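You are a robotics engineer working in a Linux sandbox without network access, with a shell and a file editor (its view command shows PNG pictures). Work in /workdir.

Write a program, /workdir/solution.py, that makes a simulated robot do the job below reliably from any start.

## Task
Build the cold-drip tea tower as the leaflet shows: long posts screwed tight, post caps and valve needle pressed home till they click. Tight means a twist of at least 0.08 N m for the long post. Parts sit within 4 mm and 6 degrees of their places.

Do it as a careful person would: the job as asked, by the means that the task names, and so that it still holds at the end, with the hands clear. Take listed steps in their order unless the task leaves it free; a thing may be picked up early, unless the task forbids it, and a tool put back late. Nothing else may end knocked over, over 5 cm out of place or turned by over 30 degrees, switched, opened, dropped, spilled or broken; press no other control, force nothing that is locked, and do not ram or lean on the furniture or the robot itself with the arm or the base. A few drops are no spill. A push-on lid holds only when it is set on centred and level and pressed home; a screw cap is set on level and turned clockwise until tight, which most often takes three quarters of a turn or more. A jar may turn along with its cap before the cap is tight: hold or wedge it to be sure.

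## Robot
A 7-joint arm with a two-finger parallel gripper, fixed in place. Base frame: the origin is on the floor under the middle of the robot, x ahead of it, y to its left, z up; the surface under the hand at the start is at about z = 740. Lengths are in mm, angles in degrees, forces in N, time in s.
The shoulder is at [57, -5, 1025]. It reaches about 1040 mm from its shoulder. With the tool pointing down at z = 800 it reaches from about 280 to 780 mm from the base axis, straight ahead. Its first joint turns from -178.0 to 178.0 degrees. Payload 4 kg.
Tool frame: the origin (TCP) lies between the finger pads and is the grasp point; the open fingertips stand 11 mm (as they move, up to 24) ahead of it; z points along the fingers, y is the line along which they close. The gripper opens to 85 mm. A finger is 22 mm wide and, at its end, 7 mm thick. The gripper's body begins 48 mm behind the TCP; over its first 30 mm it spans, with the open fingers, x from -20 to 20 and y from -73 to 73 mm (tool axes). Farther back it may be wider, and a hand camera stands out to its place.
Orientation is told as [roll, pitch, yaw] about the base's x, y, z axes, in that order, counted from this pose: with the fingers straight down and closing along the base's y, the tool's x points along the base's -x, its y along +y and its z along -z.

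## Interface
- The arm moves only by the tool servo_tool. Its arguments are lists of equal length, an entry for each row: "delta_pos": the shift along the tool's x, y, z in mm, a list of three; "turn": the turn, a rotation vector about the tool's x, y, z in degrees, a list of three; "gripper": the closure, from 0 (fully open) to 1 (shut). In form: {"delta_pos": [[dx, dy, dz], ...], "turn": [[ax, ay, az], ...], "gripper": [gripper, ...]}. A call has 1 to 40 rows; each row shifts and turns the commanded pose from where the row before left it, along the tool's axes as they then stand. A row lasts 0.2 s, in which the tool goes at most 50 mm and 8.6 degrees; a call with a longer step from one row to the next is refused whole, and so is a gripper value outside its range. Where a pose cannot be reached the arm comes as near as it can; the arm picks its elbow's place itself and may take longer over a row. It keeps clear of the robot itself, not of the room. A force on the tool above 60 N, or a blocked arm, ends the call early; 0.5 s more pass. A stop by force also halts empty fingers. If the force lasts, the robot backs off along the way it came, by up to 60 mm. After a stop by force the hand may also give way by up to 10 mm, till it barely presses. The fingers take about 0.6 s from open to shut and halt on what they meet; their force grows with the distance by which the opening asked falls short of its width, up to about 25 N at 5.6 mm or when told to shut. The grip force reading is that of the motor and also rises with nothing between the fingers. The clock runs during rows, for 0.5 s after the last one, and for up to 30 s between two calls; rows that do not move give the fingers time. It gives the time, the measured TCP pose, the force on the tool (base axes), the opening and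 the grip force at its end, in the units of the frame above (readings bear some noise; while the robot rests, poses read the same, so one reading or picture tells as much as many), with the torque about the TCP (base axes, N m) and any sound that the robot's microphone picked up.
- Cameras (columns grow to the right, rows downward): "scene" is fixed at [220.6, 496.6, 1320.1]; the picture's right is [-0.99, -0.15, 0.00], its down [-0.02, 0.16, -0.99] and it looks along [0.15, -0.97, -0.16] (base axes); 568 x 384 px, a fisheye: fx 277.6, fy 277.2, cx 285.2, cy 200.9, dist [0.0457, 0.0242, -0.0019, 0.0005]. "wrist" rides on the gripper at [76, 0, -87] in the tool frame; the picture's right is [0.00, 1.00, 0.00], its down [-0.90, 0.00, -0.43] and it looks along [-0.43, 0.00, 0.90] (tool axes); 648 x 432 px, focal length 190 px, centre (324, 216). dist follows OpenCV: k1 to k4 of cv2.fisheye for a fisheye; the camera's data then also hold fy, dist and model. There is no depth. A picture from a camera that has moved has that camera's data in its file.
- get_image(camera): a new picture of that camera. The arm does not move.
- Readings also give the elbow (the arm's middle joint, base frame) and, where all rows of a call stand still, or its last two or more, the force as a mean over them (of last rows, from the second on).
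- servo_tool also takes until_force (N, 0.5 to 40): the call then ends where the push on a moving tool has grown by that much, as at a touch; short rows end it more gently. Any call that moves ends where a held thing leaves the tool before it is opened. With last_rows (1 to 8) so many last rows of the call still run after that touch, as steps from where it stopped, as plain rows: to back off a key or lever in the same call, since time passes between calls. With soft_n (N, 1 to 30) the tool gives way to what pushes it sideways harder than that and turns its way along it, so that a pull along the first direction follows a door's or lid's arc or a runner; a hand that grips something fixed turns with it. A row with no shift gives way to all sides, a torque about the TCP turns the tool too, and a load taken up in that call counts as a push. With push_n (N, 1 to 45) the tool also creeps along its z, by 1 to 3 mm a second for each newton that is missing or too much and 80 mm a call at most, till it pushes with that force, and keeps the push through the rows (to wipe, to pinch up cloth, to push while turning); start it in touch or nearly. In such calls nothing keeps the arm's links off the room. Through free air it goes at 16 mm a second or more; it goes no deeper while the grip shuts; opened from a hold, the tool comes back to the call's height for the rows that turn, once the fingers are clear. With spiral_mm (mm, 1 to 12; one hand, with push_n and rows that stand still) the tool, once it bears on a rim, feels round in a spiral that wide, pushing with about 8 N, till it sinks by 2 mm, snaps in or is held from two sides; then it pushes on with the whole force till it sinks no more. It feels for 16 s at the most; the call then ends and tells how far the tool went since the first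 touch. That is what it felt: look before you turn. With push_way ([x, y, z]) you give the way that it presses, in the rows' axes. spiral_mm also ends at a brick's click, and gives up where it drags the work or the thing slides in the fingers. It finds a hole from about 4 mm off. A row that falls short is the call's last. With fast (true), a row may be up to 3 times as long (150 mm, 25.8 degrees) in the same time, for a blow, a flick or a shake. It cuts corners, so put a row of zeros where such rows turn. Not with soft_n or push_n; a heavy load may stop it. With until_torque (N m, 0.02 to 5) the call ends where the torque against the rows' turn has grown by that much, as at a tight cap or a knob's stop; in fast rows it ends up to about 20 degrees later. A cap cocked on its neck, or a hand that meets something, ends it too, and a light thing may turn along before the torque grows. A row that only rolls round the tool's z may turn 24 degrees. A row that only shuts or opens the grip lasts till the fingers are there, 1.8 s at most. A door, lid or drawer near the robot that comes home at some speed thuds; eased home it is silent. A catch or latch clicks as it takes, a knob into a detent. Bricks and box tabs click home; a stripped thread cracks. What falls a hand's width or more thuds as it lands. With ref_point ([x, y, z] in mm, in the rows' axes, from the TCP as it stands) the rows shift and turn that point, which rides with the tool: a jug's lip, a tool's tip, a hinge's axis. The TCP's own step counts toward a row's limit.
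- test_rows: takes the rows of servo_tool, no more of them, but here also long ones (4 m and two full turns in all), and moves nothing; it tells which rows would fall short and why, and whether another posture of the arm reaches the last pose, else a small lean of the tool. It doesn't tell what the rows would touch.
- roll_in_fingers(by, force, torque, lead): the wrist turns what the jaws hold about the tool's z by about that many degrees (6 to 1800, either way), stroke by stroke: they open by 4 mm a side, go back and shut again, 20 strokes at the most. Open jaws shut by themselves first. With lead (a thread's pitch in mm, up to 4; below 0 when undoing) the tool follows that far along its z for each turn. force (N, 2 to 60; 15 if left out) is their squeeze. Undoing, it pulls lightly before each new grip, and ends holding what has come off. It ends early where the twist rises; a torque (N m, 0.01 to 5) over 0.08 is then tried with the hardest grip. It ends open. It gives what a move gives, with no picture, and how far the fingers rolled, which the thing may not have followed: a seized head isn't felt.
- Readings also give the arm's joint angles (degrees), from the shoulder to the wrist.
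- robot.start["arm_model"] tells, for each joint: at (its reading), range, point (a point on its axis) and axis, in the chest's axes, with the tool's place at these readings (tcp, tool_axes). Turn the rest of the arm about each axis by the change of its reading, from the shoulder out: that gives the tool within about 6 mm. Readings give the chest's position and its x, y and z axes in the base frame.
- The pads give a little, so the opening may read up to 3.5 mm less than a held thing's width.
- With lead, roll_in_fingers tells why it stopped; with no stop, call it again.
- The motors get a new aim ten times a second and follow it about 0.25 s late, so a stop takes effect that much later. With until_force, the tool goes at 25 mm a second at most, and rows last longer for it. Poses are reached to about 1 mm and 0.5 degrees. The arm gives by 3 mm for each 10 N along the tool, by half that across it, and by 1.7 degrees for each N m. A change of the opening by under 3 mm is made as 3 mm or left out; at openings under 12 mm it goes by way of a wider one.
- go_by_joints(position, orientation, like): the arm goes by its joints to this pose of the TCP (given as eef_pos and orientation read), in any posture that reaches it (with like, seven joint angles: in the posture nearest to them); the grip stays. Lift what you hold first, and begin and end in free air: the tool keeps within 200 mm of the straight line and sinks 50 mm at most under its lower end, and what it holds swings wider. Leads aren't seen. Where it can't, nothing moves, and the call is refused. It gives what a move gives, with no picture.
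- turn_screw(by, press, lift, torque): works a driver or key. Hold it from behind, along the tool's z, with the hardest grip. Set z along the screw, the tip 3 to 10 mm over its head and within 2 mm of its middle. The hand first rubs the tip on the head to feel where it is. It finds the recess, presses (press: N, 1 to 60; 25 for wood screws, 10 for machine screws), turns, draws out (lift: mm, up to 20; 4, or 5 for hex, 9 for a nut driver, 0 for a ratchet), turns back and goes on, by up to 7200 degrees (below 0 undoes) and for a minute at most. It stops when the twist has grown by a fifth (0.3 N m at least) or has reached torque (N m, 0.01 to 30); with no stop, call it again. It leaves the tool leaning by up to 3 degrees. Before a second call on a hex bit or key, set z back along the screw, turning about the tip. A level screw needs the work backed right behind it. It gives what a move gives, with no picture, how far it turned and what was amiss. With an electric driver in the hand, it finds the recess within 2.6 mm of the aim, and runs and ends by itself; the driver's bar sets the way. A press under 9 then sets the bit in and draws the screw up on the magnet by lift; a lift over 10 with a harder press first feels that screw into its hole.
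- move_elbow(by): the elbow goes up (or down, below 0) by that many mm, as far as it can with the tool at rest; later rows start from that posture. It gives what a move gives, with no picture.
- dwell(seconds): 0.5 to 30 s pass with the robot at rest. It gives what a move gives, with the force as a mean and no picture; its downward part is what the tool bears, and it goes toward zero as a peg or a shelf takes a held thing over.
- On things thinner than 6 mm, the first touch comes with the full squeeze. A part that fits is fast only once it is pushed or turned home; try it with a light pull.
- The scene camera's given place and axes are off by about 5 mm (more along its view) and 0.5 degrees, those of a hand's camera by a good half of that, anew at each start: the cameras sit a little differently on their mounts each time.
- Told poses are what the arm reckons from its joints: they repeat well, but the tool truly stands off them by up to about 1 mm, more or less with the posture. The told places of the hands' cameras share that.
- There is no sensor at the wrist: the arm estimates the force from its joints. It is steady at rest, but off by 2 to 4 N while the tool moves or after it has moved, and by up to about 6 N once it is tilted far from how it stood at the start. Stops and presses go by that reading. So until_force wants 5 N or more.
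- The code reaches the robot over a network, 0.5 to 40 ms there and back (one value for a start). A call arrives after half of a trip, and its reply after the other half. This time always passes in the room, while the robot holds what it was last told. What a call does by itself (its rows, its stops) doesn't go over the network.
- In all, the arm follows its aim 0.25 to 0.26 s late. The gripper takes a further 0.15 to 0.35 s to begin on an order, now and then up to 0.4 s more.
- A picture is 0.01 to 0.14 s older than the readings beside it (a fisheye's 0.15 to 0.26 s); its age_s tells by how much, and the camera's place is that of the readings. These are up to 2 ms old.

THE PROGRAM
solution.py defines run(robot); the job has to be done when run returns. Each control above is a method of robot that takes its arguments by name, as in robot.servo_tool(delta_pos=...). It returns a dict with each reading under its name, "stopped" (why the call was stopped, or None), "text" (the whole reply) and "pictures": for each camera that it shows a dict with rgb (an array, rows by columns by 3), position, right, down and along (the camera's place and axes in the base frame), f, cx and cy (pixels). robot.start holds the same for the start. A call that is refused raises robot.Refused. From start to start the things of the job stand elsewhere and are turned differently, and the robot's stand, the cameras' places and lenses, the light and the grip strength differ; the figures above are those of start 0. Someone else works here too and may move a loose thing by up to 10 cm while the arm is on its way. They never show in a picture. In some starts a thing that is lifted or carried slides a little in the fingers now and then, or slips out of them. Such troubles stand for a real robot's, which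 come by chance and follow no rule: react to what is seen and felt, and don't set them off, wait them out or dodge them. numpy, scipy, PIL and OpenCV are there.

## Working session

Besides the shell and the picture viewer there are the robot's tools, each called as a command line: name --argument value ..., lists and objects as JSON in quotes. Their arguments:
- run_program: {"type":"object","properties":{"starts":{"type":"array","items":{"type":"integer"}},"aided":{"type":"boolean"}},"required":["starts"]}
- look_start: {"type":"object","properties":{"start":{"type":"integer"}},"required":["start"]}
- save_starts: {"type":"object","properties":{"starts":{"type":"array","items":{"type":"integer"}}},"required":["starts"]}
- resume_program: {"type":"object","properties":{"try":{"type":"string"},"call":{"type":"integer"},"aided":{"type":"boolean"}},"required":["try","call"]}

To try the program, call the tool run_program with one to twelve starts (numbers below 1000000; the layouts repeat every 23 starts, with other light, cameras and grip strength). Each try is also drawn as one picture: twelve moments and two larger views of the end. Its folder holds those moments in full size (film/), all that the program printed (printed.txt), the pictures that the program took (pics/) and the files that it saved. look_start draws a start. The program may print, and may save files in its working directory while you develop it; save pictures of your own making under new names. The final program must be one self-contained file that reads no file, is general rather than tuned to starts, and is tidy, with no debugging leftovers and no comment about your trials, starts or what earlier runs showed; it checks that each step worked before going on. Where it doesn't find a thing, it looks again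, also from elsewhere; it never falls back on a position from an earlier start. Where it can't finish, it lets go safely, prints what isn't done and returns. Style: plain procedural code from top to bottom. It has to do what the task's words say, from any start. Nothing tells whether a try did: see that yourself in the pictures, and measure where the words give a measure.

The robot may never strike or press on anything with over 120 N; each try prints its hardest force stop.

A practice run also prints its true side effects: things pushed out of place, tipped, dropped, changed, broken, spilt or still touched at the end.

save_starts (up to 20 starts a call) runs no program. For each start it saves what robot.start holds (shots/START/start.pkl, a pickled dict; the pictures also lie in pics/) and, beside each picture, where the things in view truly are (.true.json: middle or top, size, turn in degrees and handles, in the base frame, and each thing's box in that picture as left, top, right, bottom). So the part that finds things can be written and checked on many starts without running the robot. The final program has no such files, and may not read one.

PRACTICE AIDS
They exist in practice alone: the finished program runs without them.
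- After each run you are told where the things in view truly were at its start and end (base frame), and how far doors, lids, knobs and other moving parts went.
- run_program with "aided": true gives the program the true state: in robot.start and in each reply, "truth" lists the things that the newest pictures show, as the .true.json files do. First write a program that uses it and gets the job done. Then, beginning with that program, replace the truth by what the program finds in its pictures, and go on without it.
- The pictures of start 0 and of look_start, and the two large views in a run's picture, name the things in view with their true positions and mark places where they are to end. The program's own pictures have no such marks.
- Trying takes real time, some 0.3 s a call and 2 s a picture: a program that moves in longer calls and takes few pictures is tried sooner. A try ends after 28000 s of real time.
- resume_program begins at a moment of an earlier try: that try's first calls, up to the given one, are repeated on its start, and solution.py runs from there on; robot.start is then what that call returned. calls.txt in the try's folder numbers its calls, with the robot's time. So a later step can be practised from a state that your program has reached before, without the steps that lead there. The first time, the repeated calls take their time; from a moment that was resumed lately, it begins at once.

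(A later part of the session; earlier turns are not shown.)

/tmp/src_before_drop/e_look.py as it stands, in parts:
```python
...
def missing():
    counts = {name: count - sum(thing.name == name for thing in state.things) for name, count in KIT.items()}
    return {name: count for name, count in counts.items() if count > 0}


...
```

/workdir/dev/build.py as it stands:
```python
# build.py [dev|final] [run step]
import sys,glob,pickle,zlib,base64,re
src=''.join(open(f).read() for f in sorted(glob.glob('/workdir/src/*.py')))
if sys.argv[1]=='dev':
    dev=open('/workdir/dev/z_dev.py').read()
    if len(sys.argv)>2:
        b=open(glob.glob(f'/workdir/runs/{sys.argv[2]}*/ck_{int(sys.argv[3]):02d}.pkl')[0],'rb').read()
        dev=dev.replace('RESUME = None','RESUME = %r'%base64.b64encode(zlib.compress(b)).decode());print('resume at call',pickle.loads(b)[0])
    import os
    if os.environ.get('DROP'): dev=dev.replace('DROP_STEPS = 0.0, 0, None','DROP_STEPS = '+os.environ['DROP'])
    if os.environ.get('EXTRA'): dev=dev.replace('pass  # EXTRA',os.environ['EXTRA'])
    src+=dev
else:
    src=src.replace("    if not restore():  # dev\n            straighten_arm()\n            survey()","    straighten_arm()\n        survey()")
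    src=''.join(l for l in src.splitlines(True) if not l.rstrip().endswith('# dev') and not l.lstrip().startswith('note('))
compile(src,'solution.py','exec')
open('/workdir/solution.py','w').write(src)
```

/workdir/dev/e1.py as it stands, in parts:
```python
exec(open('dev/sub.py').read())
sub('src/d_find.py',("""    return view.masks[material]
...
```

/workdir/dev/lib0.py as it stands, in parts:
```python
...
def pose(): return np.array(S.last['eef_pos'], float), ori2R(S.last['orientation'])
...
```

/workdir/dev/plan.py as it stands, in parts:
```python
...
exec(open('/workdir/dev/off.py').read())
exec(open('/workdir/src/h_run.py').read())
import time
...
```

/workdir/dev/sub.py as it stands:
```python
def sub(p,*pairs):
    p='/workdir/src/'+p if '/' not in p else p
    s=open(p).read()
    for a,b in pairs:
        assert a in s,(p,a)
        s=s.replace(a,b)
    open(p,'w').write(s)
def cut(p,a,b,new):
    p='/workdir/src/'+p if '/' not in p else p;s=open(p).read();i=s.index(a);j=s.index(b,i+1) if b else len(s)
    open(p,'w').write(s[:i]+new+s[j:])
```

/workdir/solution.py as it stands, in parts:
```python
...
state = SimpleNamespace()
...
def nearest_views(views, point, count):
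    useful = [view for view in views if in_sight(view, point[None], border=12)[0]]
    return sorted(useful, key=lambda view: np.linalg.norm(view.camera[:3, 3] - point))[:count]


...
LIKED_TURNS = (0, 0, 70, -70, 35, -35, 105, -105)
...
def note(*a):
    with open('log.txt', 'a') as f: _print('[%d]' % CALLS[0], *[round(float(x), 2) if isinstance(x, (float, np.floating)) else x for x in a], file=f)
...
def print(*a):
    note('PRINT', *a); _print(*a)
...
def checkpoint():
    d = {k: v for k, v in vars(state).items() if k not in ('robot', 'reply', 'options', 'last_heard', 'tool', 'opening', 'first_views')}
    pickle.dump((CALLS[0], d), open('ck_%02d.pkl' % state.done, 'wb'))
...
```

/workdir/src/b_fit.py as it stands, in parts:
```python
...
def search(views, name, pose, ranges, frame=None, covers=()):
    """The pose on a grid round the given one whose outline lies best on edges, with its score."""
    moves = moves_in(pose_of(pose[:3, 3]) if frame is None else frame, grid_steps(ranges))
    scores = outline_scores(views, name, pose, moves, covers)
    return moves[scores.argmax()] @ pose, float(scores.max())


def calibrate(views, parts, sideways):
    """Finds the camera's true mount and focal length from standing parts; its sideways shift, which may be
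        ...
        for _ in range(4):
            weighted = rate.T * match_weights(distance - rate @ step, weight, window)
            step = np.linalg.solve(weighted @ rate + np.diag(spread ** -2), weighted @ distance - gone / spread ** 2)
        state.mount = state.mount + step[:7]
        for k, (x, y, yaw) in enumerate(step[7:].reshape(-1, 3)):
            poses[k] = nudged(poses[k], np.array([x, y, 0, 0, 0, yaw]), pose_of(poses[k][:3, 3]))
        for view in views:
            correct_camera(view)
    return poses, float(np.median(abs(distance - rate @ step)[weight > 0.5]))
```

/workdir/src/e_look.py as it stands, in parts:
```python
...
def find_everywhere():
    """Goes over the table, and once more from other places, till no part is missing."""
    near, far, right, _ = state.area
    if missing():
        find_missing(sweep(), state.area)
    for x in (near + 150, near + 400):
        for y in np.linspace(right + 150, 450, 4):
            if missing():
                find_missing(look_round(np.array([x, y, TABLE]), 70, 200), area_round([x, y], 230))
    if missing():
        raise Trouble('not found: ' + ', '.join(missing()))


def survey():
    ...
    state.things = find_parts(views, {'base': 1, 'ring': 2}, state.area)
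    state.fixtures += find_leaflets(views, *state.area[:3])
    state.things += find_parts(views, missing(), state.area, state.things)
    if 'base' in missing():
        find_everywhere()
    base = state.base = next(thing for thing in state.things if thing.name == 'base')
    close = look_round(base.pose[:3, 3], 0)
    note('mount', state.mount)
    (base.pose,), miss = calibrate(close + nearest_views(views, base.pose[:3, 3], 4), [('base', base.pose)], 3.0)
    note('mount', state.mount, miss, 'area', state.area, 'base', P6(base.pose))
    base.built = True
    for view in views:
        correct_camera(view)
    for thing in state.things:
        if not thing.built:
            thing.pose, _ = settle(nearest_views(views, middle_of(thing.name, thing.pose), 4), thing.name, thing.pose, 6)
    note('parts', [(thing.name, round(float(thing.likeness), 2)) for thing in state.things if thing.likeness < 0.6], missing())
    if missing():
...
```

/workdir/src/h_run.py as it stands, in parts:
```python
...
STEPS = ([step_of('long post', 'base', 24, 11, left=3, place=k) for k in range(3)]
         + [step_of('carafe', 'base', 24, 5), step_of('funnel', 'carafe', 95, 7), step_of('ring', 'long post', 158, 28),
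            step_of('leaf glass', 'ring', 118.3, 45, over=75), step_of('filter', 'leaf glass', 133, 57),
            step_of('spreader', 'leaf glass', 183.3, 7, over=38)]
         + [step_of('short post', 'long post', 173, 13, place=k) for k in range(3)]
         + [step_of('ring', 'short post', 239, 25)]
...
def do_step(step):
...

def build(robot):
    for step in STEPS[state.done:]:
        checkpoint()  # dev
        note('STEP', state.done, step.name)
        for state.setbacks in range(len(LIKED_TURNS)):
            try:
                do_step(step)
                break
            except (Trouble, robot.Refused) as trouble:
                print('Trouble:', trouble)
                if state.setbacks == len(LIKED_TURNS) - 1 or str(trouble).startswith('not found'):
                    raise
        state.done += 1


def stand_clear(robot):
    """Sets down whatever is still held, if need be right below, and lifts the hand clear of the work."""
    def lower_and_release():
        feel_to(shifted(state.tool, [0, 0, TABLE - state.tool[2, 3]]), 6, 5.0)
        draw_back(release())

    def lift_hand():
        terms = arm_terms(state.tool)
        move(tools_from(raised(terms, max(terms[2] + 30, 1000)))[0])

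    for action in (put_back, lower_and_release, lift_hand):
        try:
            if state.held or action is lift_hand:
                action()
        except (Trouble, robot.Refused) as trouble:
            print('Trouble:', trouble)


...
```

```bash
cd /workdir; cat > dev/q.py <<'E'
exec(open('dev/sub.py').read())
cut('h_run.py','def build(robot):','def stand_clear(robot):','''def build(robot):
    """Does the steps in their order; after a setback the step is begun anew."""
    while state.done < len(STEPS):
        if not state.setbacks: checkpoint(); note('STEP', state.done, STEPS[state.done].name)  # dev
        try:
            do_step(STEPS[state.done])
            state.done, state.setbacks = state.done + 1, 0
        except (Trouble, robot.Refused) as trouble:
            print('Trouble:', trouble)
            if state.setbacks == len(LIKED_TURNS) - 1 or str(trouble).startswith('not found'):
                raise
            state.setbacks += 1


''')
sub('b_fit.py',("    return poses, float(np.median(abs(distance - rate @ step)[weight > 0.5]))\n","    return poses\n"))
sub('e_look.py',("    (base.pose,), miss = calibrate(close + nearest_views(views, base.pose[:3, 3], 4), [('base', base.pose)], 3.0)","    base.pose = calibrate(close + nearest_views(views, base.pose[:3, 3], 4), [('base', base.pose)], 3.0)[0]"),
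("note('mount', state.mount, miss,","note('mount', state.mount,"))
E
python dev/q.py; python dev/build.py final; cp solution.py /tmp/final.py; python -m pyflakes /tmp/final.py 2>&1 | head; cat > dev/lint.py <<'E'
import ast,sys,re,builtins
s=open(sys.argv[1]).read();t=ast.parse(s)
loads=[n.id for n in ast.walk(t) if isinstance(n,ast.Name) and isinstance(n.ctx,ast.Load)]
top=set(dir(builtins))
for n in t.body:
    names=[n.name] if isinstance(n,(ast.FunctionDef,ast.ClassDef)) else [a.asname or a.name for a in n.names] if isinstance(n,(ast.Import,ast.ImportFrom)) else [x.id for x in ast.walk(n) if isinstance(x,ast.Name) and isinstance(x.ctx,ast.Store)]
    for k in names:
        if k in top and isinstance(n,ast.FunctionDef): print('twice',k)
        top.add(k)
        if k not in loads and k!='run': print('unused top',k)
for f in t.body:
    if isinstance(f,ast.FunctionDef):
        st={x.id for x in ast.walk(f) if isinstance(x,ast.Name) and isinstance(x.ctx,ast.Store)}|{a.arg for x in ast.walk(f) if isinstance(x,ast.arguments) for a in x.args+([x.vararg] if x.vararg else [])+([x.kwarg] if x.kwarg else [])}|{x.name for x in ast.walk(f) if isinstance(x,(ast.FunctionDef,ast.ExceptHandler)) and x is not f and x.name}
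        ld={x.id for x in ast.walk(f) if isinstance(x,ast.Name) and isinstance(x.ctx,ast.Load)}
        if st-ld-{'_'}: print(f.name,'unused',st-ld-{'_'})
        if ld-st-top: print(f.name,'UNDEFINED',ld-st-top)
print(len(s.splitlines()),'lines; longest',sorted(map(len,s.splitlines()))[-5:],'over 130:',sum(len(l)>130 for l in s.splitlines()))
print([l for l in s.splitlines() if re.search(r'note\(|dev|truth|pickle|open\(',l)])
E
python dev/lint.py /tmp/final.py; python dev/build.py dev
```

```text
python3.13: No module named pyflakes
find_everywhere unused {'far'}
2065 lines; longest [149, 149, 151, 153, 159] over 130: 33
['def bring_into_open(part):', '    return any(bring_into_open(thing) for thing in sorted(loose, key=lambda thing: distance_to(thing, points).min()))', '    elif not any(put_ready(part, step, obstacles_but(part)) or bring_into_open(part) or make_room_round(part) for part in parts):']
```

```bash
cd /workdir; cat > dev/q.py <<'E'
exec(open('dev/sub.py').read())
sub('e_look.py',('''    """Goes over the table, and once more from other places, till no part is missing."""
    near, far, right, _ = state.area''','''    """Goes over the table, and once more from other places, till no part is missing."""
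    near, _, right, _ = state.area'''))
sub('h_run.py',("""    except (Trouble, robot.Refused) as trouble:
        print('Stopped:', trouble)
""","""    except Exception as trouble:
        note(__import__('traceback').format_exc())
        print('Stopped:', trouble)
"""))
E
python dev/q.py; python dev/build.py final; awk 'length>124 {print NR": "$0}' solution.py; DROP="0.12,7,None" python dev/build.py dev
```

```text
297:             lines = [(view, *outline(view, name, nudged(pose, gone, frame), [cover for cover in covers if cover[1] is not pose]))
303:         rate = np.concatenate([pixel_rates(view, carried(since, movers), normals, frame) for view, _, normals, movers in lines])
304:         distance, weight = np.hstack([nearest_edges(view, carried(since, points), normals, window) for view, points, normals, _ in lines])
379:                     rate[:, 7 + 3 * k:10 + 3 * k] = pixel_rates(view, points, normals, pose_of(poses[k][:3, 3]))[:, [0, 1, 5]]
447:     upper = np.arctan2(np.hypot(x, y), z) - np.arccos(np.clip((UPPER_ARM ** 2 - FOREARM ** 2 + far ** 2) / (2 * far * UPPER_ARM), -1, 1))
454:     spare = np.min([far - 255, 724 - far, 3 * (112 - joints[:, 5]), 3 * straight, 120 - abs(joints[:, 4]), 4 * (joints[:, 1] + 2)], axis=0)
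491:             nearest = np.minimum(nearest, np.hypot(np.maximum(side, 0), np.maximum(height, 0)) + np.minimum(np.maximum(side, height), 0))
513:     clouds = [((1 - along) * ends[:, k, None] + along * ends[:, k + 1, None], thickness) for k, thickness in enumerate((65, 60, 47))]
596:         pairs = [(a, b) for a in stops[0] for b in stops[1] if abs(a[2] - b[2]) <= 15 or a is stops[0][0] or b is stops[1][0] or not straight]
638:         slides = [piece.z0 + 2 - tips for piece in SHAPES[part.name] if piece.z0 > tips and 2 * piece.r0 < state.opening + 3]
741:     take(state.robot.go_by_joints(position=goal[0, :3, 3].tolist(), orientation=orientation.tolist(), like=arm_for(goal).joints[0].tolist()))
790:             glass=over(-red - 0.035, 0.02) * over(red + 0.22) * over(blue + 0.01) * over(0.2 - blue) * over(light + 0.85, 0.2),
806:     return {'filter': 'steel', 'ice grid': 'steel', 'needle': 'slim copper'}.get(name, MATERIAL[name]) if fallen else MATERIAL[name]
922:     """How much of the part's silhouette shows its material, how much of a band round it does, and how much of that is wood."""
952:     return max((search(views, name + ' marks', pose, {5: span(6, 0.5)}, pose, covers) for pose in tries), key=lambda pair: pair[1])[0]
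983:         poses += [standing(x, y, HOLDER_FLOOR) for x, y in peaks(scores * (mean_over(pale, disc(60)) > 0.12), xs, ys, 30, 4, 0.05)]
988:             tries = [search(near, name, resting(name, x, y, RESTS[name][1], yaw), {0: span(15, 3), 1: span(15, 3)}) for yaw in range(0, 360, 12)]
991:                 pose, _ = search(near, name, pose, {0: span(3, 1.5), 1: span(3, 1.5), 5: span(8, 2)}, pose_of(middle_of(name, pose)))
1009:     gap = np.min([np.minimum(distance_to(thing, points), distance_to(thing, points + [0, 0, 130]) + 30) for thing in backs], 0)
1011:     options = [option for name in wanted for option in candidates(views, name, xs, ys, gap > min(radius_of(name), 28), layers)]
1015:         hinted = any(abs(option.pose - hint)[:3, 3].max() < 7 and option.pose[:3, 2] @ hint[:3, 2] > 0.98 for hint in hints or ())
1110:     values = np.stack([material_at(unexplained, material_of(name, True), plane(xs, ys, z), 0.5) * (z > TABLE) for z in heights], -1)
1145:     poses[:, :3, 3] = random.choice(spots, len(poses)) - (poses[:, :3, :3] @ random.choice(inner, len(poses))[..., None])[..., 0]
1155:     return best + [(pose @ slides)[filling(np.eye(4), pose @ slides).argmax()] if radius_of(name) < 10 else pose for pose in turned]
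1162:         if len(kept) < count and not any(abs(pose[:3, 2] @ other[:3, 2]) > 0.96 and np.linalg.norm(middle_of(name, pose) - middle_of(name, other)) < 12
1186:         pose = turned_to_marks(views, name, fit(views, name, pose, [5, 5, 5, 10, 10, 0], frame, covers, (4, 4, 3, 2))[0], covers)
1196:         alike *= np.interp(colour_match(nearest_views(state.first_views, middle_of(name, pose), 4), name, pose)[0], [0.35, 0.65], [1, 0.4])
1209:         starts.append(climb(lambda at, moves: outline_scores(near, name, at, moves, covers), pose, middle, 2, np.degrees(3 / size)))
1216:     fits = [fit_freely(nearest_views(views, middle_of(name, pose), 4), name, pose) for pose, _ in sorted(starts, key=lambda pair: -pair[1])[:20]]
1230:         if room(tool[None], points, obstacles_but() + state.maybe_there)[0] >= 26 and (low or carried(tool, points)[:, 2].min() > safe_height() - 2):
1250:     rows = ((390, 0, np.linspace(right, 280, 4)), (490, 14, np.linspace(500, right + 40, 5)), (650, 22, np.linspace(right + 20, 260, 4)))
1264:     return max(near, point[0] - reach), min(far, point[0] + reach), max(right, point[1] - reach), min(left, point[1] + reach)
1413:         return [(hold_of(name, tilt) @ standing(0, 0, 0, side) @ standing(0, RING_WALL, 0, aside), 0, 0.5 * abs(tilt) + 0.1 * abs(aside))
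1416:         return [(hold_of(name, side * tilt), tilt, 0) for tilt in (0, 10, 20, 32, 45, 56) for side in (1, -1)[:1 + (tilt > 0)]]
1418:     band = np.concatenate([np.arange(piece.z0, piece.z1, 0.5) for piece in SHAPES[name] if abs(piece.r0 + piece.r1 - width) < 0.8])
1437:              for turn in range(-135, 136, 15) for tilt, aside in ((0, 0), (0, 4), (0, -4), (15, 0), (-15, 0), (30, 0), (-30, 0))]
1498:     holds = holds_of(name, lean_of(pose) > 15) + (rough_holds(pose) if name == 'cap' and abs(lean_of(seat) - lean_of(pose)) < 12 < lean_of(pose) else [])
1570:         swing = np.minimum(abs(steps[..., 4]) * (0.008 if jammed or lean_of(state.held.pose) > 15 else 0.03), 0.12 + 0.004 * abs(slide))
1575:     for slide in np.arange(-6 if jammed else 0, min(31, height_of(name) - GRIPS[name][0] * (lean_of(state.held.pose) < 15)), 6):
1582:     fits = [fit([view], name, expected, [0.4, 0.3 + ring, 0.4, 0.3 if ring else 0.15, 0.3, 0.7 if ring else 0], pads, windows=(2, 1.5, 1, 1))]
1583:     fits += [fit([view], name, expected, [0.8, 0.4 + ring, 10, 0.7 if ring else 0.2, 2, 4 if ring else 0], pads, windows=(1.5, 1, 1), first=start)
1607:     """Corrects the tower's place and turn, as they appear at the height, by some of its parts. Tells whether they showed."""
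1609:     step, share = fit_together([view], [(part.name, part.pose) for part in parts], np.array([spread, spread, 0.8, 0.2, 0.2, 0.5]),
1623:             marks = [('base marks', base.pose)] + [(part.name, part.pose) for part in tower() if part.name in ('long post', 'short post')]
1638:     return min((part for part in tower() if part.name == step.bearer), key=lambda part: np.linalg.norm((part.pose - planned_seat(step))[:3, 3]))
1650:     """Finds where a built glass stands within its play; it keeps near its known place unless another fits clearly better."""
1653:     near, far = (fit([view], glass.name, start, [0.4, 0.4, 0, 0, 0, 0], covers=covers, windows=(1.5, 1, 1)) for start in (glass.pose, other))
1660:     """Measures the tower by the parts near the seat, then a ring's posts or a bearing glass alone. Tells whether it showed."""
1691:         merit, spin = plan_leave(state.held.name, shifted(seat, above * UP), state.in_hand, over, obstacles_but(), margin=-1.5)
1702:     for above, step, gain in ((depth + 11, 4, 1), (depth + 7, 4, 0.5), (depth + 3, 4, 0.33), (depth - 4, 1, 0), (5, 2.5, 0), (-5, 1, 0)):
1821:         pose, share = max((fit(views, part.name, start, spread, covers=covers_of(part), windows=(2, 1.5, 1, 1)) for start in starts), key=lambda pair: pair[1])
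1834:     return SimpleNamespace(name=name, bearer=bearer, height=height, depth=depth, over=over or depth + 16, left=left, place=place,
1874:                 spots.append((merit[k], resting(part.name, *places[k, :2], tilt, np.degrees(headings[k]) if tilt else yaw_of(part.pose))))
1925:     loose = [thing for thing in state.things if not thing.built and thing is not part and distance_to(thing, points).min() < 70]
1935:                 later = [thing for thing in obstacles_but(part) if thing.name not in KIT or thing.built or thing.name in [s.name for s in ahead[k:]]]
1956:     elif not any(put_ready(part, step, obstacles_but(part)) or bring_into_open(part) or make_room_round(part) for part in parts):
```

run_program --starts '[115,125,126,127,128,129,130,131,132,133]' --aided true

```text
start 115: the program ran to its end; ended at 1336 s after 661 calls; force stops 0; side effects: none; picture: runs/050_start115/film.png
truly, at the start (base frame, mm): tower base middle [523.0, -44.0, 757.0], turned -90.0 degrees; short post middle [465.0, 362.0, 791.0], turned 74.0 degrees; short post middle [513.0, 348.0, 791.0], turned 74.0 degrees; short post middle [561.0, 334.0, 791.0], turned 74.0 degrees; shelf ring middle [401.0, 168.0, 747.0], turned 111.0 degrees; shelf ring middle [627.0, 207.0, 747.0], turned 174.0 degrees; glass carafe middle [765.0, -150.0, 779.0], turned -96.0 degrees; carafe funnel middle [670.0, 52.0, 748.0], turned 20.0 degrees; short leaf glass middle [588.0, -520.0, 776.0], turned -136.0 degrees; tall water glass middle [801.0, -289.0, 787.0], turned 45.0 degrees; stemmed leaf filter middle [442.0, -525.0, 777.0], turned 58.0 degrees; drip spreader middle [464.0, -360.0, 748.0], turned 108.0 degrees; ice grid middle [531.0, -191.0, 773.0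], turned 80.0 degrees; wooden lid middle [430.0, -258.0, 748.0], turned -175.0 degrees; long post middle [479.0, 408.0, 827.0], turned 74.0 degrees; post cap middle [672.0, -132.0, 750.0], turned 172.0 degrees
truly, at the end (base frame, mm): tower base middle [523.0, -45.0, 757.0], turned -90.0 degrees; short post middle [491.0, 12.0, 959.0], turned 76.0 degrees; short post middle [590.0, -45.0, 959.0], turned 34.0 degrees; shelf ring middle [523.0, -45.0, 987.0], turned 30.0 degrees; shelf ring middle [524.0, -45.0, 906.0], turned 150.0 degrees; glass carafe middle [524.0, -45.0, 803.0], turned -94.0 degrees; carafe funnel middle [523.0, -45.0, 843.0], turned 15.0 degrees; short leaf glass middle [524.0, -46.0, 894.0], turned -98.0 degrees; tall water glass middle [522.0, -46.0, 1003.0], turned 60.0 degrees; drip spreader middle [524.0, -45.0, 932.0], turned 142.0 degrees; ice grid middle [523.0, -46.0, 1031.0], turned 40.0 degrees; wooden lid middle [523.0, -45.0, 1052.0], turned -142.0 degrees; long post middle [490.0, -102.0, 845.0], turned 18.0 degrees; post cap middle [491.0, 12.0, 1005.0], turned -178.0 degrees; long post middle [491.0, 13.0, 845.0], turned 69.0 degrees; post cap middle [590.0, -45.0, 1005.0], turned -5.0 degrees
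Trouble: the carafe slipped out of the fingers
Trouble: the carafe slipped out of the fingers
Trouble: the leaf glass slipped out of the fingers
Trouble: the cap slipped out of the fingers
END done 20 cpu 103 time 1335.9 MB 362

start 125: the program ran to its end; ended at 1601 s after 820 calls; force stops 0; side effects: none; picture: runs/050_start125/film.png
truly, at the start (base frame, mm): tower base middle [614.0, 30.0, 757.0], turned -90.0 degrees; short post middle [537.0, 400.0, 791.0], turned 98.0 degrees; short post middle [586.0, 408.0, 791.0], turned 98.0 degrees; short post middle [636.0, 415.0, 791.0], turned 98.0 degrees; shelf ring middle [512.0, 245.0, 747.0], turned 114.0 degrees; shelf ring middle [726.0, 235.0, 747.0], turned 175.0 degrees; glass carafe middle [863.0, -92.0, 779.0], turned 36.0 degrees; carafe funnel middle [578.0, -461.0, 748.0], turned -51.0 degrees; short leaf glass middle [466.0, -312.0, 776.0], turned -179.0 degrees; tall water glass middle [835.0, -258.0, 787.0], turned 2.0 degrees; stemmed leaf filter middle [621.0, -134.0, 777.0], turned 1.0 degrees; drip spreader middle [559.0, -275.0, 748.0], turned 95.0 degrees; ice grid middle [492.0, -442.0, 773.0], turned 75.0 degrees; wooden lid middle [458.0, -160.0, 748.0], turned 146.0 degrees; long post middle [530.0, 448.0, 827.0], turned 98.0 degrees; post cap middle [781.0, 4.0, 750.0], turned 64.0 degrees
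truly, at the end (base frame, mm): tower base middle [614.0, 30.0, 757.0], turned -90.0 degrees; short post middle [581.0, -26.0, 959.0], turned 60.0 degrees; short post middle [680.0, 31.0, 959.0], turned 58.0 degrees; short post middle [582.0, 88.0, 959.0], turned 99.0 degrees; shelf ring middle [615.0, 31.0, 906.0], turned 150.0 degrees; shelf ring middle [614.0, 30.0, 987.0], turned -90.0 degrees; glass carafe middle [615.0, 31.0, 803.0], turned 104.0 degrees; carafe funnel middle [615.0, 30.0, 843.0], turned -11.0 degrees; short leaf glass middle [615.0, 32.0, 894.0], turned 44.0 degrees; tall water glass middle [614.0, 31.0, 1003.0], turned 36.0 degrees; drip spreader middle [616.0, 31.0, 932.0], turned 137.0 degrees; ice grid middle [615.0, 30.0, 1031.0], turned 124.0 degrees; wooden lid middle [614.0, 30.0, 1052.0], turned 170.0 degrees; long post middle [581.0, 88.0, 845.0], turned 93.0 degrees; post cap middle [581.0, -26.0, 1005.0], turned 24.0 degrees; long post middle [581.0, -27.0, 845.0], turned 54.0 degrees
Trouble: the leaf glass slipped out of the fingers
Trouble: the short post slipped out of the fingers
Trouble: the cap slipped out of the fingers
Trouble: the cap is not where it was
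Trouble: the cap slipped out of the fingers
END done 20 cpu 152 time 1600.5 MB 417

start 126: the program ran to its end; ended at 1262 s after 630 calls; force stops 0; side effects: none; picture: runs/050_start126/film.png
truly, at the start (base frame, mm): tower base middle [433.0, 70.0, 757.0], turned -84.0 degrees; short post middle [456.0, 471.0, 791.0], turned 77.0 degrees; short post middle [505.0, 460.0, 791.0], turned 77.0 degrees; short post middle [553.0, 448.0, 791.0], turned 77.0 degrees; shelf ring middle [349.0, 292.0, 747.0], turned 110.0 degrees; shelf ring middle [572.0, 292.0, 747.0], turned -165.0 degrees; glass carafe middle [508.0, -99.0, 779.0], turned -102.0 degrees; carafe funnel middle [407.0, -165.0, 748.0], turned -39.0 degrees; short leaf glass middle [663.0, 49.0, 776.0], turned -9.0 degrees; tall water glass middle [311.0, -167.0, 787.0], turned 94.0 degrees; stemmed leaf filter middle [687.0, -200.0, 777.0], turned -6.0 degrees; drip spreader middle [545.0, -434.0, 748.0], turned -146.0 degrees; ice grid middle [353.0, -373.0, 773.0], turned -44.0 degrees; wooden lid middle [272.0, -28.0, 748.0], turned -131.0 degrees; long post middle [467.0, 518.0, 827.0], turned 77.0 degrees; long post middle [516.0, 506.0, 827.0], turned 77.0 degrees
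truly, at the end (base frame, mm): tower base middle [434.0, 70.0, 757.0], turned -84.0 degrees; short post middle [395.0, 123.0, 959.0], turned 88.0 degrees; short post middle [406.0, 10.0, 959.0], turned 68.0 degrees; shelf ring middle [434.0, 69.0, 987.0], turned 155.0 degrees; shelf ring middle [434.0, 69.0, 906.0], turned 155.0 degrees; glass carafe middle [434.0, 70.0, 803.0], turned -26.0 degrees; carafe funnel middle [434.0, 71.0, 843.0], turned -69.0 degrees; short leaf glass middle [434.0, 69.0, 894.0], turned -3.0 degrees; tall water glass middle [435.0, 70.0, 1003.0], turned 140.0 degrees; drip spreader middle [435.0, 69.0, 932.0], turned -105.0 degrees; ice grid middle [434.0, 69.0, 1031.0], turned 17.0 degrees; wooden lid middle [434.0, 70.0, 1052.0], turned -100.0 degrees; long post middle [395.0, 123.0, 845.0], turned 103.0 degrees; post cap middle [406.0, 10.0, 1005.0], turned -14.0 degrees; long post middle [406.0, 10.0, 845.0], turned 52.0 degrees; post cap middle [395.0, 123.0, 1005.0], turned 111.0 degrees
Trouble: the funnel is not where it was
Trouble: the ring slipped out of the fingers
Trouble: the spreader slipped out of the fingers
END done 20 cpu 84 time 1261.9 MB 364

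start 127: the program ran to its end; ended at 756 s after 314 calls; force stops 0; side effects: none; picture: runs/050_start127/film.png
truly, at the start (base frame, mm): tower base middle [514.0, -70.0, 757.0], turned -90.0 degrees; short post middle [442.0, 323.0, 791.0], turned 81.0 degrees; short post middle [491.0, 315.0, 791.0], turned 81.0 degrees; short post middle [540.0, 306.0, 791.0], turned 81.0 degrees; shelf ring middle [394.0, 166.0, 747.0], turned 109.0 degrees; shelf ring middle [591.0, 142.0, 747.0], turned 160.0 degrees; glass carafe middle [569.0, -255.0, 779.0], turned 171.0 degrees; carafe funnel middle [358.0, -2.0, 748.0], turned -83.0 degrees; short leaf glass middle [754.0, -163.0, 776.0], turned -3.0 degrees; tall water glass middle [590.0, -587.0, 787.0], turned 55.0 degrees; stemmed leaf filter middle [673.0, -128.0, 777.0], turned -32.0 degrees; drip spreader middle [810.0, -474.0, 748.0], turned -80.0 degrees; ice grid middle [416.0, -433.0, 773.0], turned -31.0 degrees; wooden lid middle [394.0, -245.0, 748.0], turned -35.0 degrees; long post middle [449.0, 370.0, 827.0], turned 81.0 degrees; post cap middle [472.0, -510.0, 750.0], turned 45.0 degrees
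truly, at the end (base frame, mm): tower base middle [514.0, -70.0, 757.0], turned -90.0 degrees; short post middle [442.0, 323.0, 791.0], turned 81.0 degrees; short post middle [491.0, 315.0, 791.0], turned 81.0 degrees; short post middle [540.0, 306.0, 791.0], turned 81.0 degrees; shelf ring middle [514.0, -70.0, 906.0], turned 30.0 degrees; shelf ring middle [591.0, 142.0, 747.0], turned 160.0 degrees; glass carafe middle [514.0, -70.0, 803.0], turned 138.0 degrees; carafe funnel middle [514.0, -70.0, 843.0], turned -48.0 degrees; short leaf glass middle [513.0, -69.0, 894.0], turned 3.0 degrees; tall water glass middle [590.0, -587.0, 787.0], turned 55.0 degrees; stemmed leaf filter middle [513.0, -68.0, 910.0], turned -32.0 degrees; drip spreader middle [513.0, -69.0, 932.0], turned -36.0 degrees; ice grid middle [416.0, -433.0, 773.0], turned -31.0 degrees; wooden lid middle [394.0, -245.0, 748.0], turned -35.0 degrees; long post middle [580.0, -70.0, 845.0], turned 26.0 degrees; post cap middle [472.0, -510.0, 750.0], turned 45.0 degrees
Trouble: the carafe slipped out of the fingers
Trouble: the arm fell short of its goal
Trouble: the arm fell short of its goal
Trouble: the arm fell short of its goal
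Trouble: the arm fell short of its goal
Trouble: the arm fell short of its goal
Trouble: the arm fell short of its goal
Trouble: the arm fell short of its goal
Trouble: the arm fell short of its goal
Stopped: the arm fell short of its goal
Not done: short post, short post, short post, ring, cap, cap, cap, water glass, needle, ice grid, lid
END done 9 cpu 62 time 756.0 MB 354

start 128: the program ran to its end; ended at 1417 s after 730 calls; force stops 0; side effects: none; picture: runs/050_start128/film.png
truly, at the start (base frame, mm): tower base middle [500.0, 126.0, 757.0], turned 177.0 degrees; short post middle [450.0, 499.0, 791.0], turned 94.0 degrees; short post middle [500.0, 503.0, 791.0], turned 94.0 degrees; short post middle [550.0, 507.0, 791.0], turned 94.0 degrees; shelf ring middle [367.0, 345.0, 747.0], turned -1.0 degrees; shelf ring middle [559.0, 325.0, 747.0], turned 176.0 degrees; glass carafe middle [497.0, -44.0, 779.0], turned 78.0 degrees; carafe funnel middle [595.0, -26.0, 748.0], turned -157.0 degrees; short leaf glass middle [382.0, -169.0, 776.0], turned -90.0 degrees; tall water glass middle [450.0, -381.0, 787.0], turned -128.0 degrees; stemmed leaf filter middle [291.0, -116.0, 777.0], turned 172.0 degrees; drip spreader middle [303.0, -278.0, 748.0], turned -128.0 degrees; ice grid middle [419.0, -268.0, 773.0], turned 101.0 degrees; wooden lid middle [296.0, -8.0, 748.0], turned -26.0 degrees; long post middle [446.0, 547.0, 827.0], turned 94.0 degrees; post cap middle [444.0, -147.0, 750.0], turned 22.0 degrees
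truly, at the end (base frame, mm): tower base middle [501.0, 126.0, 757.0], turned 177.0 degrees; short post middle [560.0, 156.0, 959.0], turned 91.0 degrees; short post middle [446.0, 162.0, 959.0], turned 111.0 degrees; shelf ring middle [501.0, 126.0, 987.0], turned 57.0 degrees; shelf ring middle [500.0, 126.0, 906.0], turned 177.0 degrees; glass carafe middle [500.0, 127.0, 803.0], turned 50.0 degrees; tall water glass middle [501.0, 126.0, 1003.0], turned -86.0 degrees; stemmed leaf filter middle [500.0, 125.0, 910.0], turned 103.0 degrees; ice grid middle [501.0, 125.0, 1031.0], turned 153.0 degrees; wooden lid middle [500.0, 125.0, 1052.0], turned -10.0 degrees; long post middle [445.0, 162.0, 845.0], turned 62.0 degrees; post cap middle [446.0, 162.0, 1005.0], turned 66.0 degrees; long post middle [559.0, 156.0, 845.0], turned 106.0 degrees; post cap middle [497.0, 60.0, 1005.0], turned 111.0 degrees; post cap middle [560.0, 156.0, 1005.0], turned 83.0 degrees; copper valve needle middle [501.0, 125.0, 1019.0], turned -73.0 degrees
Trouble: the short post slipped out of the fingers
Trouble: the ring slipped out of the fingers
Trouble: the needle slipped out of the fingers
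Trouble: the ice grid slipped out of the fingers
END done 20 cpu 97 time 1417.5 MB 369

start 129: the program ran to its end; ended at 1257 s after 621 calls; force stops 0; side effects: none; picture: runs/050_start129/film.png
truly, at the start (base frame, mm): tower base middle [514.0, 30.0, 757.0], turned -90.0 degrees; short post middle [482.0, 399.0, 791.0], turned 89.0 degrees; short post middle [532.0, 398.0, 791.0], turned 89.0 degrees; short post middle [582.0, 397.0, 791.0], turned 89.0 degrees; shelf ring middle [357.0, 259.0, 747.0], turned 7.0 degrees; shelf ring middle [600.0, 248.0, 747.0], turned -115.0 degrees; glass carafe middle [686.0, -13.0, 779.0], turned -100.0 degrees; carafe funnel middle [509.0, -175.0, 748.0], turned 69.0 degrees; short leaf glass middle [715.0, -125.0, 776.0], turned -124.0 degrees; tall water glass middle [726.0, -290.0, 787.0], turned 151.0 degrees; stemmed leaf filter middle [506.0, -373.0, 777.0], turned -168.0 degrees; drip spreader middle [419.0, -178.0, 748.0], turned 175.0 degrees; ice grid middle [364.0, -446.0, 773.0], turned 125.0 degrees; wooden lid middle [341.0, -51.0, 748.0], turned -50.0 degrees; long post middle [483.0, 447.0, 827.0], turned 89.0 degrees; post cap middle [370.0, 97.0, 750.0], turned 96.0 degrees
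truly, at the end (base frame, mm): tower base middle [515.0, 30.0, 757.0], turned -90.0 degrees; short post middle [581.0, 30.0, 959.0], turned 69.0 degrees; short post middle [482.0, 87.0, 959.0], turned 79.0 degrees; shelf ring middle [515.0, 30.0, 906.0], turned 30.0 degrees; shelf ring middle [514.0, 30.0, 987.0], turned -90.0 degrees; glass carafe middle [515.0, 30.0, 803.0], turned -40.0 degrees; short leaf glass middle [516.0, 30.0, 894.0], turned -108.0 degrees; tall water glass middle [514.0, 30.0, 1003.0], turned -179.0 degrees; ice grid middle [515.0, 30.0, 1031.0], turned -175.0 degrees; wooden lid middle [514.0, 30.0, 1052.0], turned 85.0 degrees; long post middle [581.0, 30.0, 845.0], turned 50.0 degrees; post cap middle [482.0, -27.0, 1005.0], turned -10.0 degrees; long post middle [482.0, -27.0, 845.0], turned 64.0 degrees; post cap middle [581.0, 30.0, 1005.0], turned -161.0 degrees; long post middle [481.0, 87.0, 845.0], turned 100.0 degrees; post cap middle [482.0, 87.0, 1005.0], turned -37.0 degrees
Trouble: the cap slipped out of the fingers
END done 20 cpu 84 time 1257.4 MB 364

start 130: the program ran to its end; ended at 1741 s after 815 calls; force stops 0; side effects: none; picture: runs/050_start130/film.png
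truly, at the start (base frame, mm): tower base middle [514.0, -20.0, 757.0], turned -90.0 degrees; short post middle [548.0, 355.0, 791.0], turned 91.0 degrees; short post middle [598.0, 356.0, 791.0], turned 91.0 degrees; short post middle [648.0, 357.0, 791.0], turned 91.0 degrees; shelf ring middle [394.0, 196.0, 747.0], turned 110.0 degrees; shelf ring middle [604.0, 202.0, 747.0], turned 150.0 degrees; glass carafe middle [630.0, -193.0, 779.0], turned 30.0 degrees; carafe funnel middle [660.0, -47.0, 748.0], turned 1.0 degrees; short leaf glass middle [657.0, -305.0, 784.0], turned 86.0 degrees; tall water glass middle [376.0, -191.0, 787.0], turned 27.0 degrees; stemmed leaf filter middle [439.0, -508.0, 777.0], turned 130.0 degrees; drip spreader middle [556.0, -404.0, 748.0], turned -59.0 degrees; ice grid middle [318.0, -444.0, 773.0], turned -148.0 degrees; wooden lid middle [334.0, -69.0, 748.0], turned 122.0 degrees; long post middle [547.0, 403.0, 827.0], turned 91.0 degrees; long post middle [597.0, 404.0, 827.0], turned 91.0 degrees
truly, at the end (base frame, mm): tower base middle [514.0, -20.0, 757.0], turned -90.0 degrees; short post middle [481.0, 37.0, 959.0], turned 72.0 degrees; shelf ring middle [514.0, -20.0, 987.0], turned 30.0 degrees; shelf ring middle [514.0, -20.0, 906.0], turned 150.0 degrees; glass carafe middle [514.0, -20.0, 803.0], turned -11.0 degrees; tall water glass middle [514.0, -21.0, 1003.0], turned 52.0 degrees; ice grid middle [514.0, -21.0, 1031.0], turned 121.0 degrees; wooden lid middle [514.0, -21.0, 1052.0], turned 11.0 degrees; long post middle [481.0, -77.0, 845.0], turned 42.0 degrees; post cap middle [481.0, -77.0, 1005.0], turned -133.0 degrees; long post middle [481.0, 37.0, 845.0], turned 70.0 degrees; post cap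 middle [481.0, 37.0, 1005.0], turned 24.0 degrees; long post middle [580.0, -20.0, 845.0], turned 51.0 degrees; post cap middle [580.0, -20.0, 1005.0], turned 47.0 degrees; copper valve needle middle [514.0, -21.0, 1019.0], turned 45.0 degrees
Trouble: the cap slipped out of the fingers
Trouble: the ice grid slipped out of the fingers
Trouble: the ice grid cannot be taken
END done 20 cpu 637 time 1741.4 MB 360

start 131: the program ran to its end; ended at 1455 s after 767 calls; force stops 0; side effects: none; picture: runs/050_start131/film.png
truly, at the start (base frame, mm): tower base middle [540.0, -22.0, 757.0], turned -88.0 degrees; short post middle [597.0, 377.0, 791.0], turned 74.0 degrees; short post middle [645.0, 364.0, 791.0], turned 74.0 degrees; short post middle [693.0, 350.0, 791.0], turned 74.0 degrees; shelf ring middle [443.0, 196.0, 747.0], turned 109.0 degrees; shelf ring middle [645.0, 199.0, 747.0], turned 160.0 degrees; glass carafe middle [750.0, -151.0, 779.0], turned 167.0 degrees; carafe funnel middle [635.0, -221.0, 748.0], turned 41.0 degrees; short leaf glass middle [724.0, -231.0, 767.0], turned 2.0 degrees; tall water glass middle [536.0, -540.0, 787.0], turned 80.0 degrees; stemmed leaf filter middle [433.0, -207.0, 777.0], turned 116.0 degrees; drip spreader middle [376.0, 26.0, 748.0], turned -119.0 degrees; ice grid middle [435.0, -407.0, 773.0], turned -89.0 degrees; wooden lid middle [526.0, -298.0, 748.0], turned 27.0 degrees; long post middle [610.0, 423.0, 827.0], turned 74.0 degrees; long post middle [658.0, 410.0, 827.0], turned 74.0 degrees
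truly, at the end (base frame, mm): tower base middle [540.0, -22.0, 757.0], turned -88.0 degrees; short post middle [506.0, 34.0, 959.0], turned 67.0 degrees; shelf ring middle [540.0, -22.0, 987.0], turned 152.0 degrees; shelf ring middle [540.0, -22.0, 906.0], turned 152.0 degrees; glass carafe middle [539.0, -22.0, 803.0], turned -177.0 degrees; tall water glass middle [540.0, -22.0, 1003.0], turned 107.0 degrees; ice grid middle [540.0, -22.0, 1031.0], turned -48.0 degrees; wooden lid middle [540.0, -21.0, 1052.0], turned 59.0 degrees; long post middle [506.0, 34.0, 845.0], turned 62.0 degrees; post cap middle [606.0, -20.0, 1005.0], turned -136.0 degrees; post cap middle [506.0, 34.0, 1005.0], turned -8.0 degrees; post cap middle [509.0, -80.0, 1005.0], turned 6.0 degrees; copper valve needle middle [540.0, -22.0, 1019.0], turned 45.0 degrees
Trouble: the long post slipped out of the fingers
Trouble: the long post slipped out of the fingers
Trouble: the filter slipped out of the fingers
Trouble: the needle slipped out of the fingers
END done 20 cpu 93 time 1455.1 MB 352

start 132: the program ran to its end; ended at 1233 s after 620 calls; force stops 0; side effects: none; picture: runs/050_start132/film.png
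truly, at the start (base frame, mm): tower base middle [514.0, 130.0, 757.0], turned -90.0 degrees; short post middle [473.0, 523.0, 791.0], turned 111.0 degrees; short post middle [520.0, 541.0, 791.0], turned 111.0 degrees; short post middle [566.0, 558.0, 791.0], turned 111.0 degrees; shelf ring middle [387.0, 357.0, 747.0], turned -3.0 degrees; shelf ring middle [594.0, 358.0, 747.0], turned 159.0 degrees; glass carafe middle [351.0, 84.0, 779.0], turned -135.0 degrees; carafe funnel middle [520.0, -21.0, 748.0], turned 179.0 degrees; short leaf glass middle [568.0, -403.0, 776.0], turned -30.0 degrees; tall water glass middle [339.0, -236.0, 787.0], turned 177.0 degrees; stemmed leaf filter middle [783.0, -90.0, 777.0], turned -148.0 degrees; drip spreader middle [695.0, 47.0, 748.0], turned -123.0 degrees; ice grid middle [444.0, -226.0, 773.0], turned -40.0 degrees; wooden lid middle [315.0, 190.0, 748.0], turned 107.0 degrees; long post middle [456.0, 568.0, 827.0], turned 111.0 degrees; post cap middle [520.0, -212.0, 750.0], turned 12.0 degrees
truly, at the end (base frame, mm): tower base middle [514.0, 130.0, 757.0], turned -90.0 degrees; short post middle [482.0, 188.0, 959.0], turned 90.0 degrees; shelf ring middle [515.0, 130.0, 906.0], turned 30.0 degrees; shelf ring middle [514.0, 130.0, 987.0], turned 150.0 degrees; glass carafe middle [514.0, 130.0, 803.0], turned -90.0 degrees; tall water glass middle [514.0, 131.0, 1003.0], turned -129.0 degrees; ice grid middle [514.0, 131.0, 1031.0], turned 5.0 degrees; wooden lid middle [513.0, 131.0, 1052.0], turned 89.0 degrees; long post middle [481.0, 187.0, 845.0], turned 80.0 degrees; post cap middle [481.0, 73.0, 1005.0], turned 26.0 degrees; post cap middle [581.0, 130.0, 1005.0], turned 61.0 degrees; long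 post middle [580.0, 130.0, 845.0], turned 77.0 degrees; post cap middle [482.0, 188.0, 1005.0], turned -159.0 degrees; copper valve needle middle [514.0, 131.0, 1019.0], turned 68.0 degrees
Trouble: the fingers met something
Trouble: the cap slipped out of the fingers
END done 20 cpu 74 time 1232.9 MB 360

start 133: the program ran to its end; ended at 1304 s after 660 calls; force stops 0; side effects: none; picture: runs/050_start133/film.png
truly, at the start (base frame, mm): tower base middle [519.0, -72.0, 757.0], turned -90.0 degrees; short post middle [578.0, 316.0, 791.0], turned 80.0 degrees; short post middle [628.0, 308.0, 791.0], turned 80.0 degrees; short post middle [677.0, 299.0, 791.0], turned 80.0 degrees; shelf ring middle [473.0, 162.0, 747.0], turned 105.0 degrees; shelf ring middle [684.0, 139.0, 747.0], turned 87.0 degrees; glass carafe middle [700.0, -153.0, 779.0], turned 22.0 degrees; carafe funnel middle [721.0, -259.0, 748.0], turned -180.0 degrees; short leaf glass middle [745.0, -352.0, 767.0], turned -83.0 degrees; tall water glass middle [381.0, -556.0, 787.0], turned 16.0 degrees; stemmed leaf filter middle [397.0, -379.0, 777.0], turned -85.0 degrees; drip spreader middle [557.0, -380.0, 748.0], turned 11.0 degrees; ice grid middle [515.0, -521.0, 773.0], turned -59.0 degrees; wooden lid middle [531.0, -244.0, 748.0], turned -124.0 degrees; long post middle [587.0, 363.0, 827.0], turned 80.0 degrees; post cap middle [403.0, -282.0, 750.0], turned -105.0 degrees
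truly, at the end (base frame, mm): tower base middle [519.0, -72.0, 757.0], turned -90.0 degrees; short post middle [486.0, -129.0, 959.0], turned 50.0 degrees; shelf ring middle [519.0, -73.0, 987.0], turned 150.0 degrees; shelf ring middle [519.0, -72.0, 906.0], turned 150.0 degrees; glass carafe middle [518.0, -72.0, 803.0], turned -19.0 degrees; tall water glass middle [519.0, -73.0, 1003.0], turned 66.0 degrees; ice grid middle [519.0, -72.0, 1031.0], turned -19.0 degrees; wooden lid middle [520.0, -72.0, 1052.0], turned -113.0 degrees; post cap middle [486.0, -129.0, 1005.0], turned -88.0 degrees; long post middle [486.0, -130.0, 845.0], turned 40.0 degrees; post cap middle [585.0, -72.0, 1005.0], turned -123.0 degrees; post cap middle [486.0, -15.0, 1005.0], turned 3.0 degrees; copper valve needle middle [519.0, -72.0, 1019.0], turned 35.0 degrees
Trouble: the leaf glass slipped out of the fingers
END done 20 cpu 97 time 1304.2 MB 382
```

```bash
cd /workdir; tail -32 runs/050_start127/log.txt; tail -16 runs/050_start127/moves.txt | cut -c1-330
```

```text
[313] PRINT Trouble: the arm fell short of its goal
[313] Traceback (most recent call last):
  File "solution.py", line 2098, in run
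    build(robot)
    ~~~~~^^^^^^^
  File "solution.py", line 2065, in build
    do_step(STEPS[state.done])
    ~~~~~~~^^^^^^^^^^^^^^^^^^^
  File "solution.py", line 2044, in do_step
    fetch(step)
    ~~~~~^^^^^^
  File "solution.py", line 1990, in fetch
    lift_off(part, way)
    ~~~~~~~~^^^^^^^^^^^
  File "solution.py", line 1884, in lift_off
    take_hold(part, way)
    ~~~~~~~~~^^^^^^^^^^^
  File "solution.py", line 1538, in take_hold
    travel(shifted(grip_on(part, way), [0, 0, way.rise]), way.opening)
    ~~~~~~^^^^^^^^^^^^^^^^^^^^^^^^^^^^^^^^^^^^^^^^^^^^^^^^^^^^^^^^^^^^
  File "solution.py", line 709, in travel
    go_through([tool for first, last in zip(stops, stops[1:]) if first is not last
    ~~~~~~~~~~^^^^^^^^^^^^^^^^^^^^^^^^^^^^^^^^^^^^^^^^^^^^^^^^^^^^^^^^^^^^^^^^^^^^
                for tool in blend(first, last, 30.0 if state.held else 44.0)])
                ^^^^^^^^^^^^^^^^^^^^^^^^^^^^^^^^^^^^^^^^^^^^^^^^^^^^^^^^^^^^^^
  File "solution.py", line 687, in go_through
    raise Trouble('the arm fell short of its goal')
<run_path>.Trouble: the arm fell short of its goal

[313] PRINT Stopped: the arm fell short of its goal
[313] PRINT Not done: short post, short post, short post, ring, cap, cap, cap, water glass, needle, ice grid, lid
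[314] PRINT END done 9 cpu 62 time 756.0 MB 354
298 servo_tool 8 732.5 [505.0, -74.0, 954.6] [-0.1, 44.7, -150.6] J [101.7, -24.1, 129.3, 127.4, -56.3, 25.1, 112.8] E [108.9, -159.8, 1411.0] F [0.8, 0.9, 2.3] 56.4 stopped in row 8: the force on the tool changed by as much as was asked; the commanded pose now lies on the row's line, as far along as the tool got []
299 servo_tool 1 733.4 [505.0, -74.0, 954.6] [-0.1, 44.7, -150.6] J [101.7, -24.1, 129.3, 127.4, -56.3, 25.1, 112.8] E [108.9, -159.8, 1411.0] F [1.1, 1.1, 1.6] 64.8 None []
300 servo_tool 4 734.7 [504.7, -73.6, 964.8] [-0.1, 44.7, -150.6] J [101.3, -22.1, 129.5, 126.6, -55.0, 27.3, 110.4] E [106.1, -146.9, 1417.1] F [0.8, 1.5, 0.2] 64.8 None []
301 servo_tool 2 735.6 [504.4, -73.9, 978.5] [-0.1, 44.7, -150.6] J [100.5, -19.6, 129.5, 125.4, -53.3, 30.5, 107.4] E [100.1, -130.9, 1423.0] F [-0.2, 0.0, 1.1] 64.8 None []
303 servo_tool 8 738.8 [514.1, 145.0, 953.2] [-11.8, 16.3, -159.7] J [164.0, -21.0, 152.5, 105.7, -7.9, 42.2, 18.5] E [207.1, -23.9, 1419.1] F [-0.5, -1.3, 1.2] 64.8 None []
304 servo_tool 7 741.5 [453.2, 307.0, 913.2] [-1.7, 1.4, -164.6] J [175.4, -59.3, 95.1, 91.2, 60.0, 82.8, -68.6] E [418.9, -16.1, 1245.0] F [-0.8, -2.5, 0.7] 64.8 None ['out of reach, approached as far as the arm can: row 5 (row 5: joint 1 at its end (1 is at the shoulder); short by 21.0 mm and 2.0 degrees)']
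305 servo_tool 2 742.8 [453.1, 306.9, 912.6] [-1.7, 1.4, -164.6] J [175.4, -61.3, 92.6, 91.3, 62.1, 85.0, -69.9] E [426.1, -18.1, 1232.1] F [-1.3, -0.2, 0.0] 64.8 None ['out of reach, approached as far as the arm can: row 1 (row 1: joint 1 at its end (1 is at the shoulder); short by 40.0 mm and 2.0 degrees)']
306 servo_tool 19 744.5 [452.6, 307.1, 911.9] [-1.6, 1.7, -149.7] J [175.4, -64.6, 88.5, 91.3, 65.1, 88.6, -56.9] E [437.1, -19.1, 1211.1] F [-1.3, -2.5, 0.9] 64.8 None ['out of reach, approached as far as the arm can: row 3 (row 3: joint 1 at its end (1 is at the shoulder); short by 3.0 mm and 8.0 degrees)']
307 move_elbow 0 745.6 [452.8, 307.0, 912.0] [-1.6, 1.7, -149.8] J [175.4, -58.6, 96.4, 91.3, 59.0, 81.6, -53.0] E [415.9, -16.0, 1248.9] F [-0.2, -1.1, 0.7] 64.8 None ['out of reach, approached as far as the arm can: row 1']
308 servo_tool 9 747.1 [452.7, 308.2, 907.0] [-2.0, 1.5, -159.9] J [175.4, -59.3, 96.2, 91.8, 59.8, 81.2, -63.8] E [418.2, -16.0, 1245.0] F [-1.0, -1.7, 1.5] 64.8 None ['out of reach, approached as far as the arm can: row 2 (row 2: joint 1 at its end (1 is at the shoulder); short by 4.0 mm and 3.0 degrees)']
309 servo_tool 2 748.4 [452.1, 308.3, 906.1] [-2.0, 1.5, -160.4] J [175.3, -62.8, 91.7, 92.0, 63.5, 85.1, -66.7] E [430.9, -19.1, 1222.9] F [-0.8, -2.0, 0.9] 64.8 None ['out of reach, approached as far as the arm can: row 1 (row 1: joint 1 at its end (1 is at the shoulder); short by 33.0 mm and 5.0 degrees)']
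310 move_elbow 0 749.3 [452.7, 308.3, 905.9] [-2.0, 1.6, -160.4] J [175.3, -61.0, 94.2, 91.9, 61.6, 83.0, -65.4] E [424.9, -18.1, 1235.0] F [-0.6, -1.9, 1.4] 64.8 None ['out of reach, approached as far as the arm can: row 1']
311 servo_tool 4 750.6 [452.6, 308.3, 905.6] [-2.0, 1.5, -160.9] J [175.3, -60.3, 95.1, 92.0, 60.9, 82.2, -65.5] E [422.1, -16.9, 1238.8] F [0.7, -2.0, 2.7] 64.8 None ['out of reach, approached as far as the arm can: row 1 (row 1: joint 1 at its end (1 is at the shoulder); short by 11.0 mm and 4.0 degrees)']
312 servo_tool 19 752.5 [451.1, 308.7, 905.9] [-1.2, 2.3, -137.9] J [175.3, -61.4, 93.4, 92.3, 62.2, 83.5, -43.7] E [425.9, -17.9, 1232.0] F [0.6, -1.4, 0.0] 64.8 None ['out of reach, approached as far as the arm can: row 4 (row 4: joint 1 at its end (1 is at the shoulder); short by 2.0 mm and 4.0 degrees)']
313 servo_tool 12 754.1 [451.8, 308.7, 903.9] [-1.8, 2.1, -145.3] J [175.3, -59.3, 96.5, 92.4, 59.9, 80.5, -49.3] E [419.1, -17.0, 1245.1] F [0.5, -0.6, 0.8] 64.8 None ['out of reach, approached as far as the arm can: row 2 (row 2: joint 1 at its end (1 is at the shoulder); short by 5.0 mm and 7.0 degrees)']
314 servo_tool 6 756.0 [453.1, 308.5, 1000.6] [-1.9, 2.3, -145.7] J [175.4, -51.0, 93.6, 82.5, 51.2, 88.9, -42.9] E [383.0, -14.0, 1294.0] F [-0.5, -1.6, -0.2] 64.8 None []
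```

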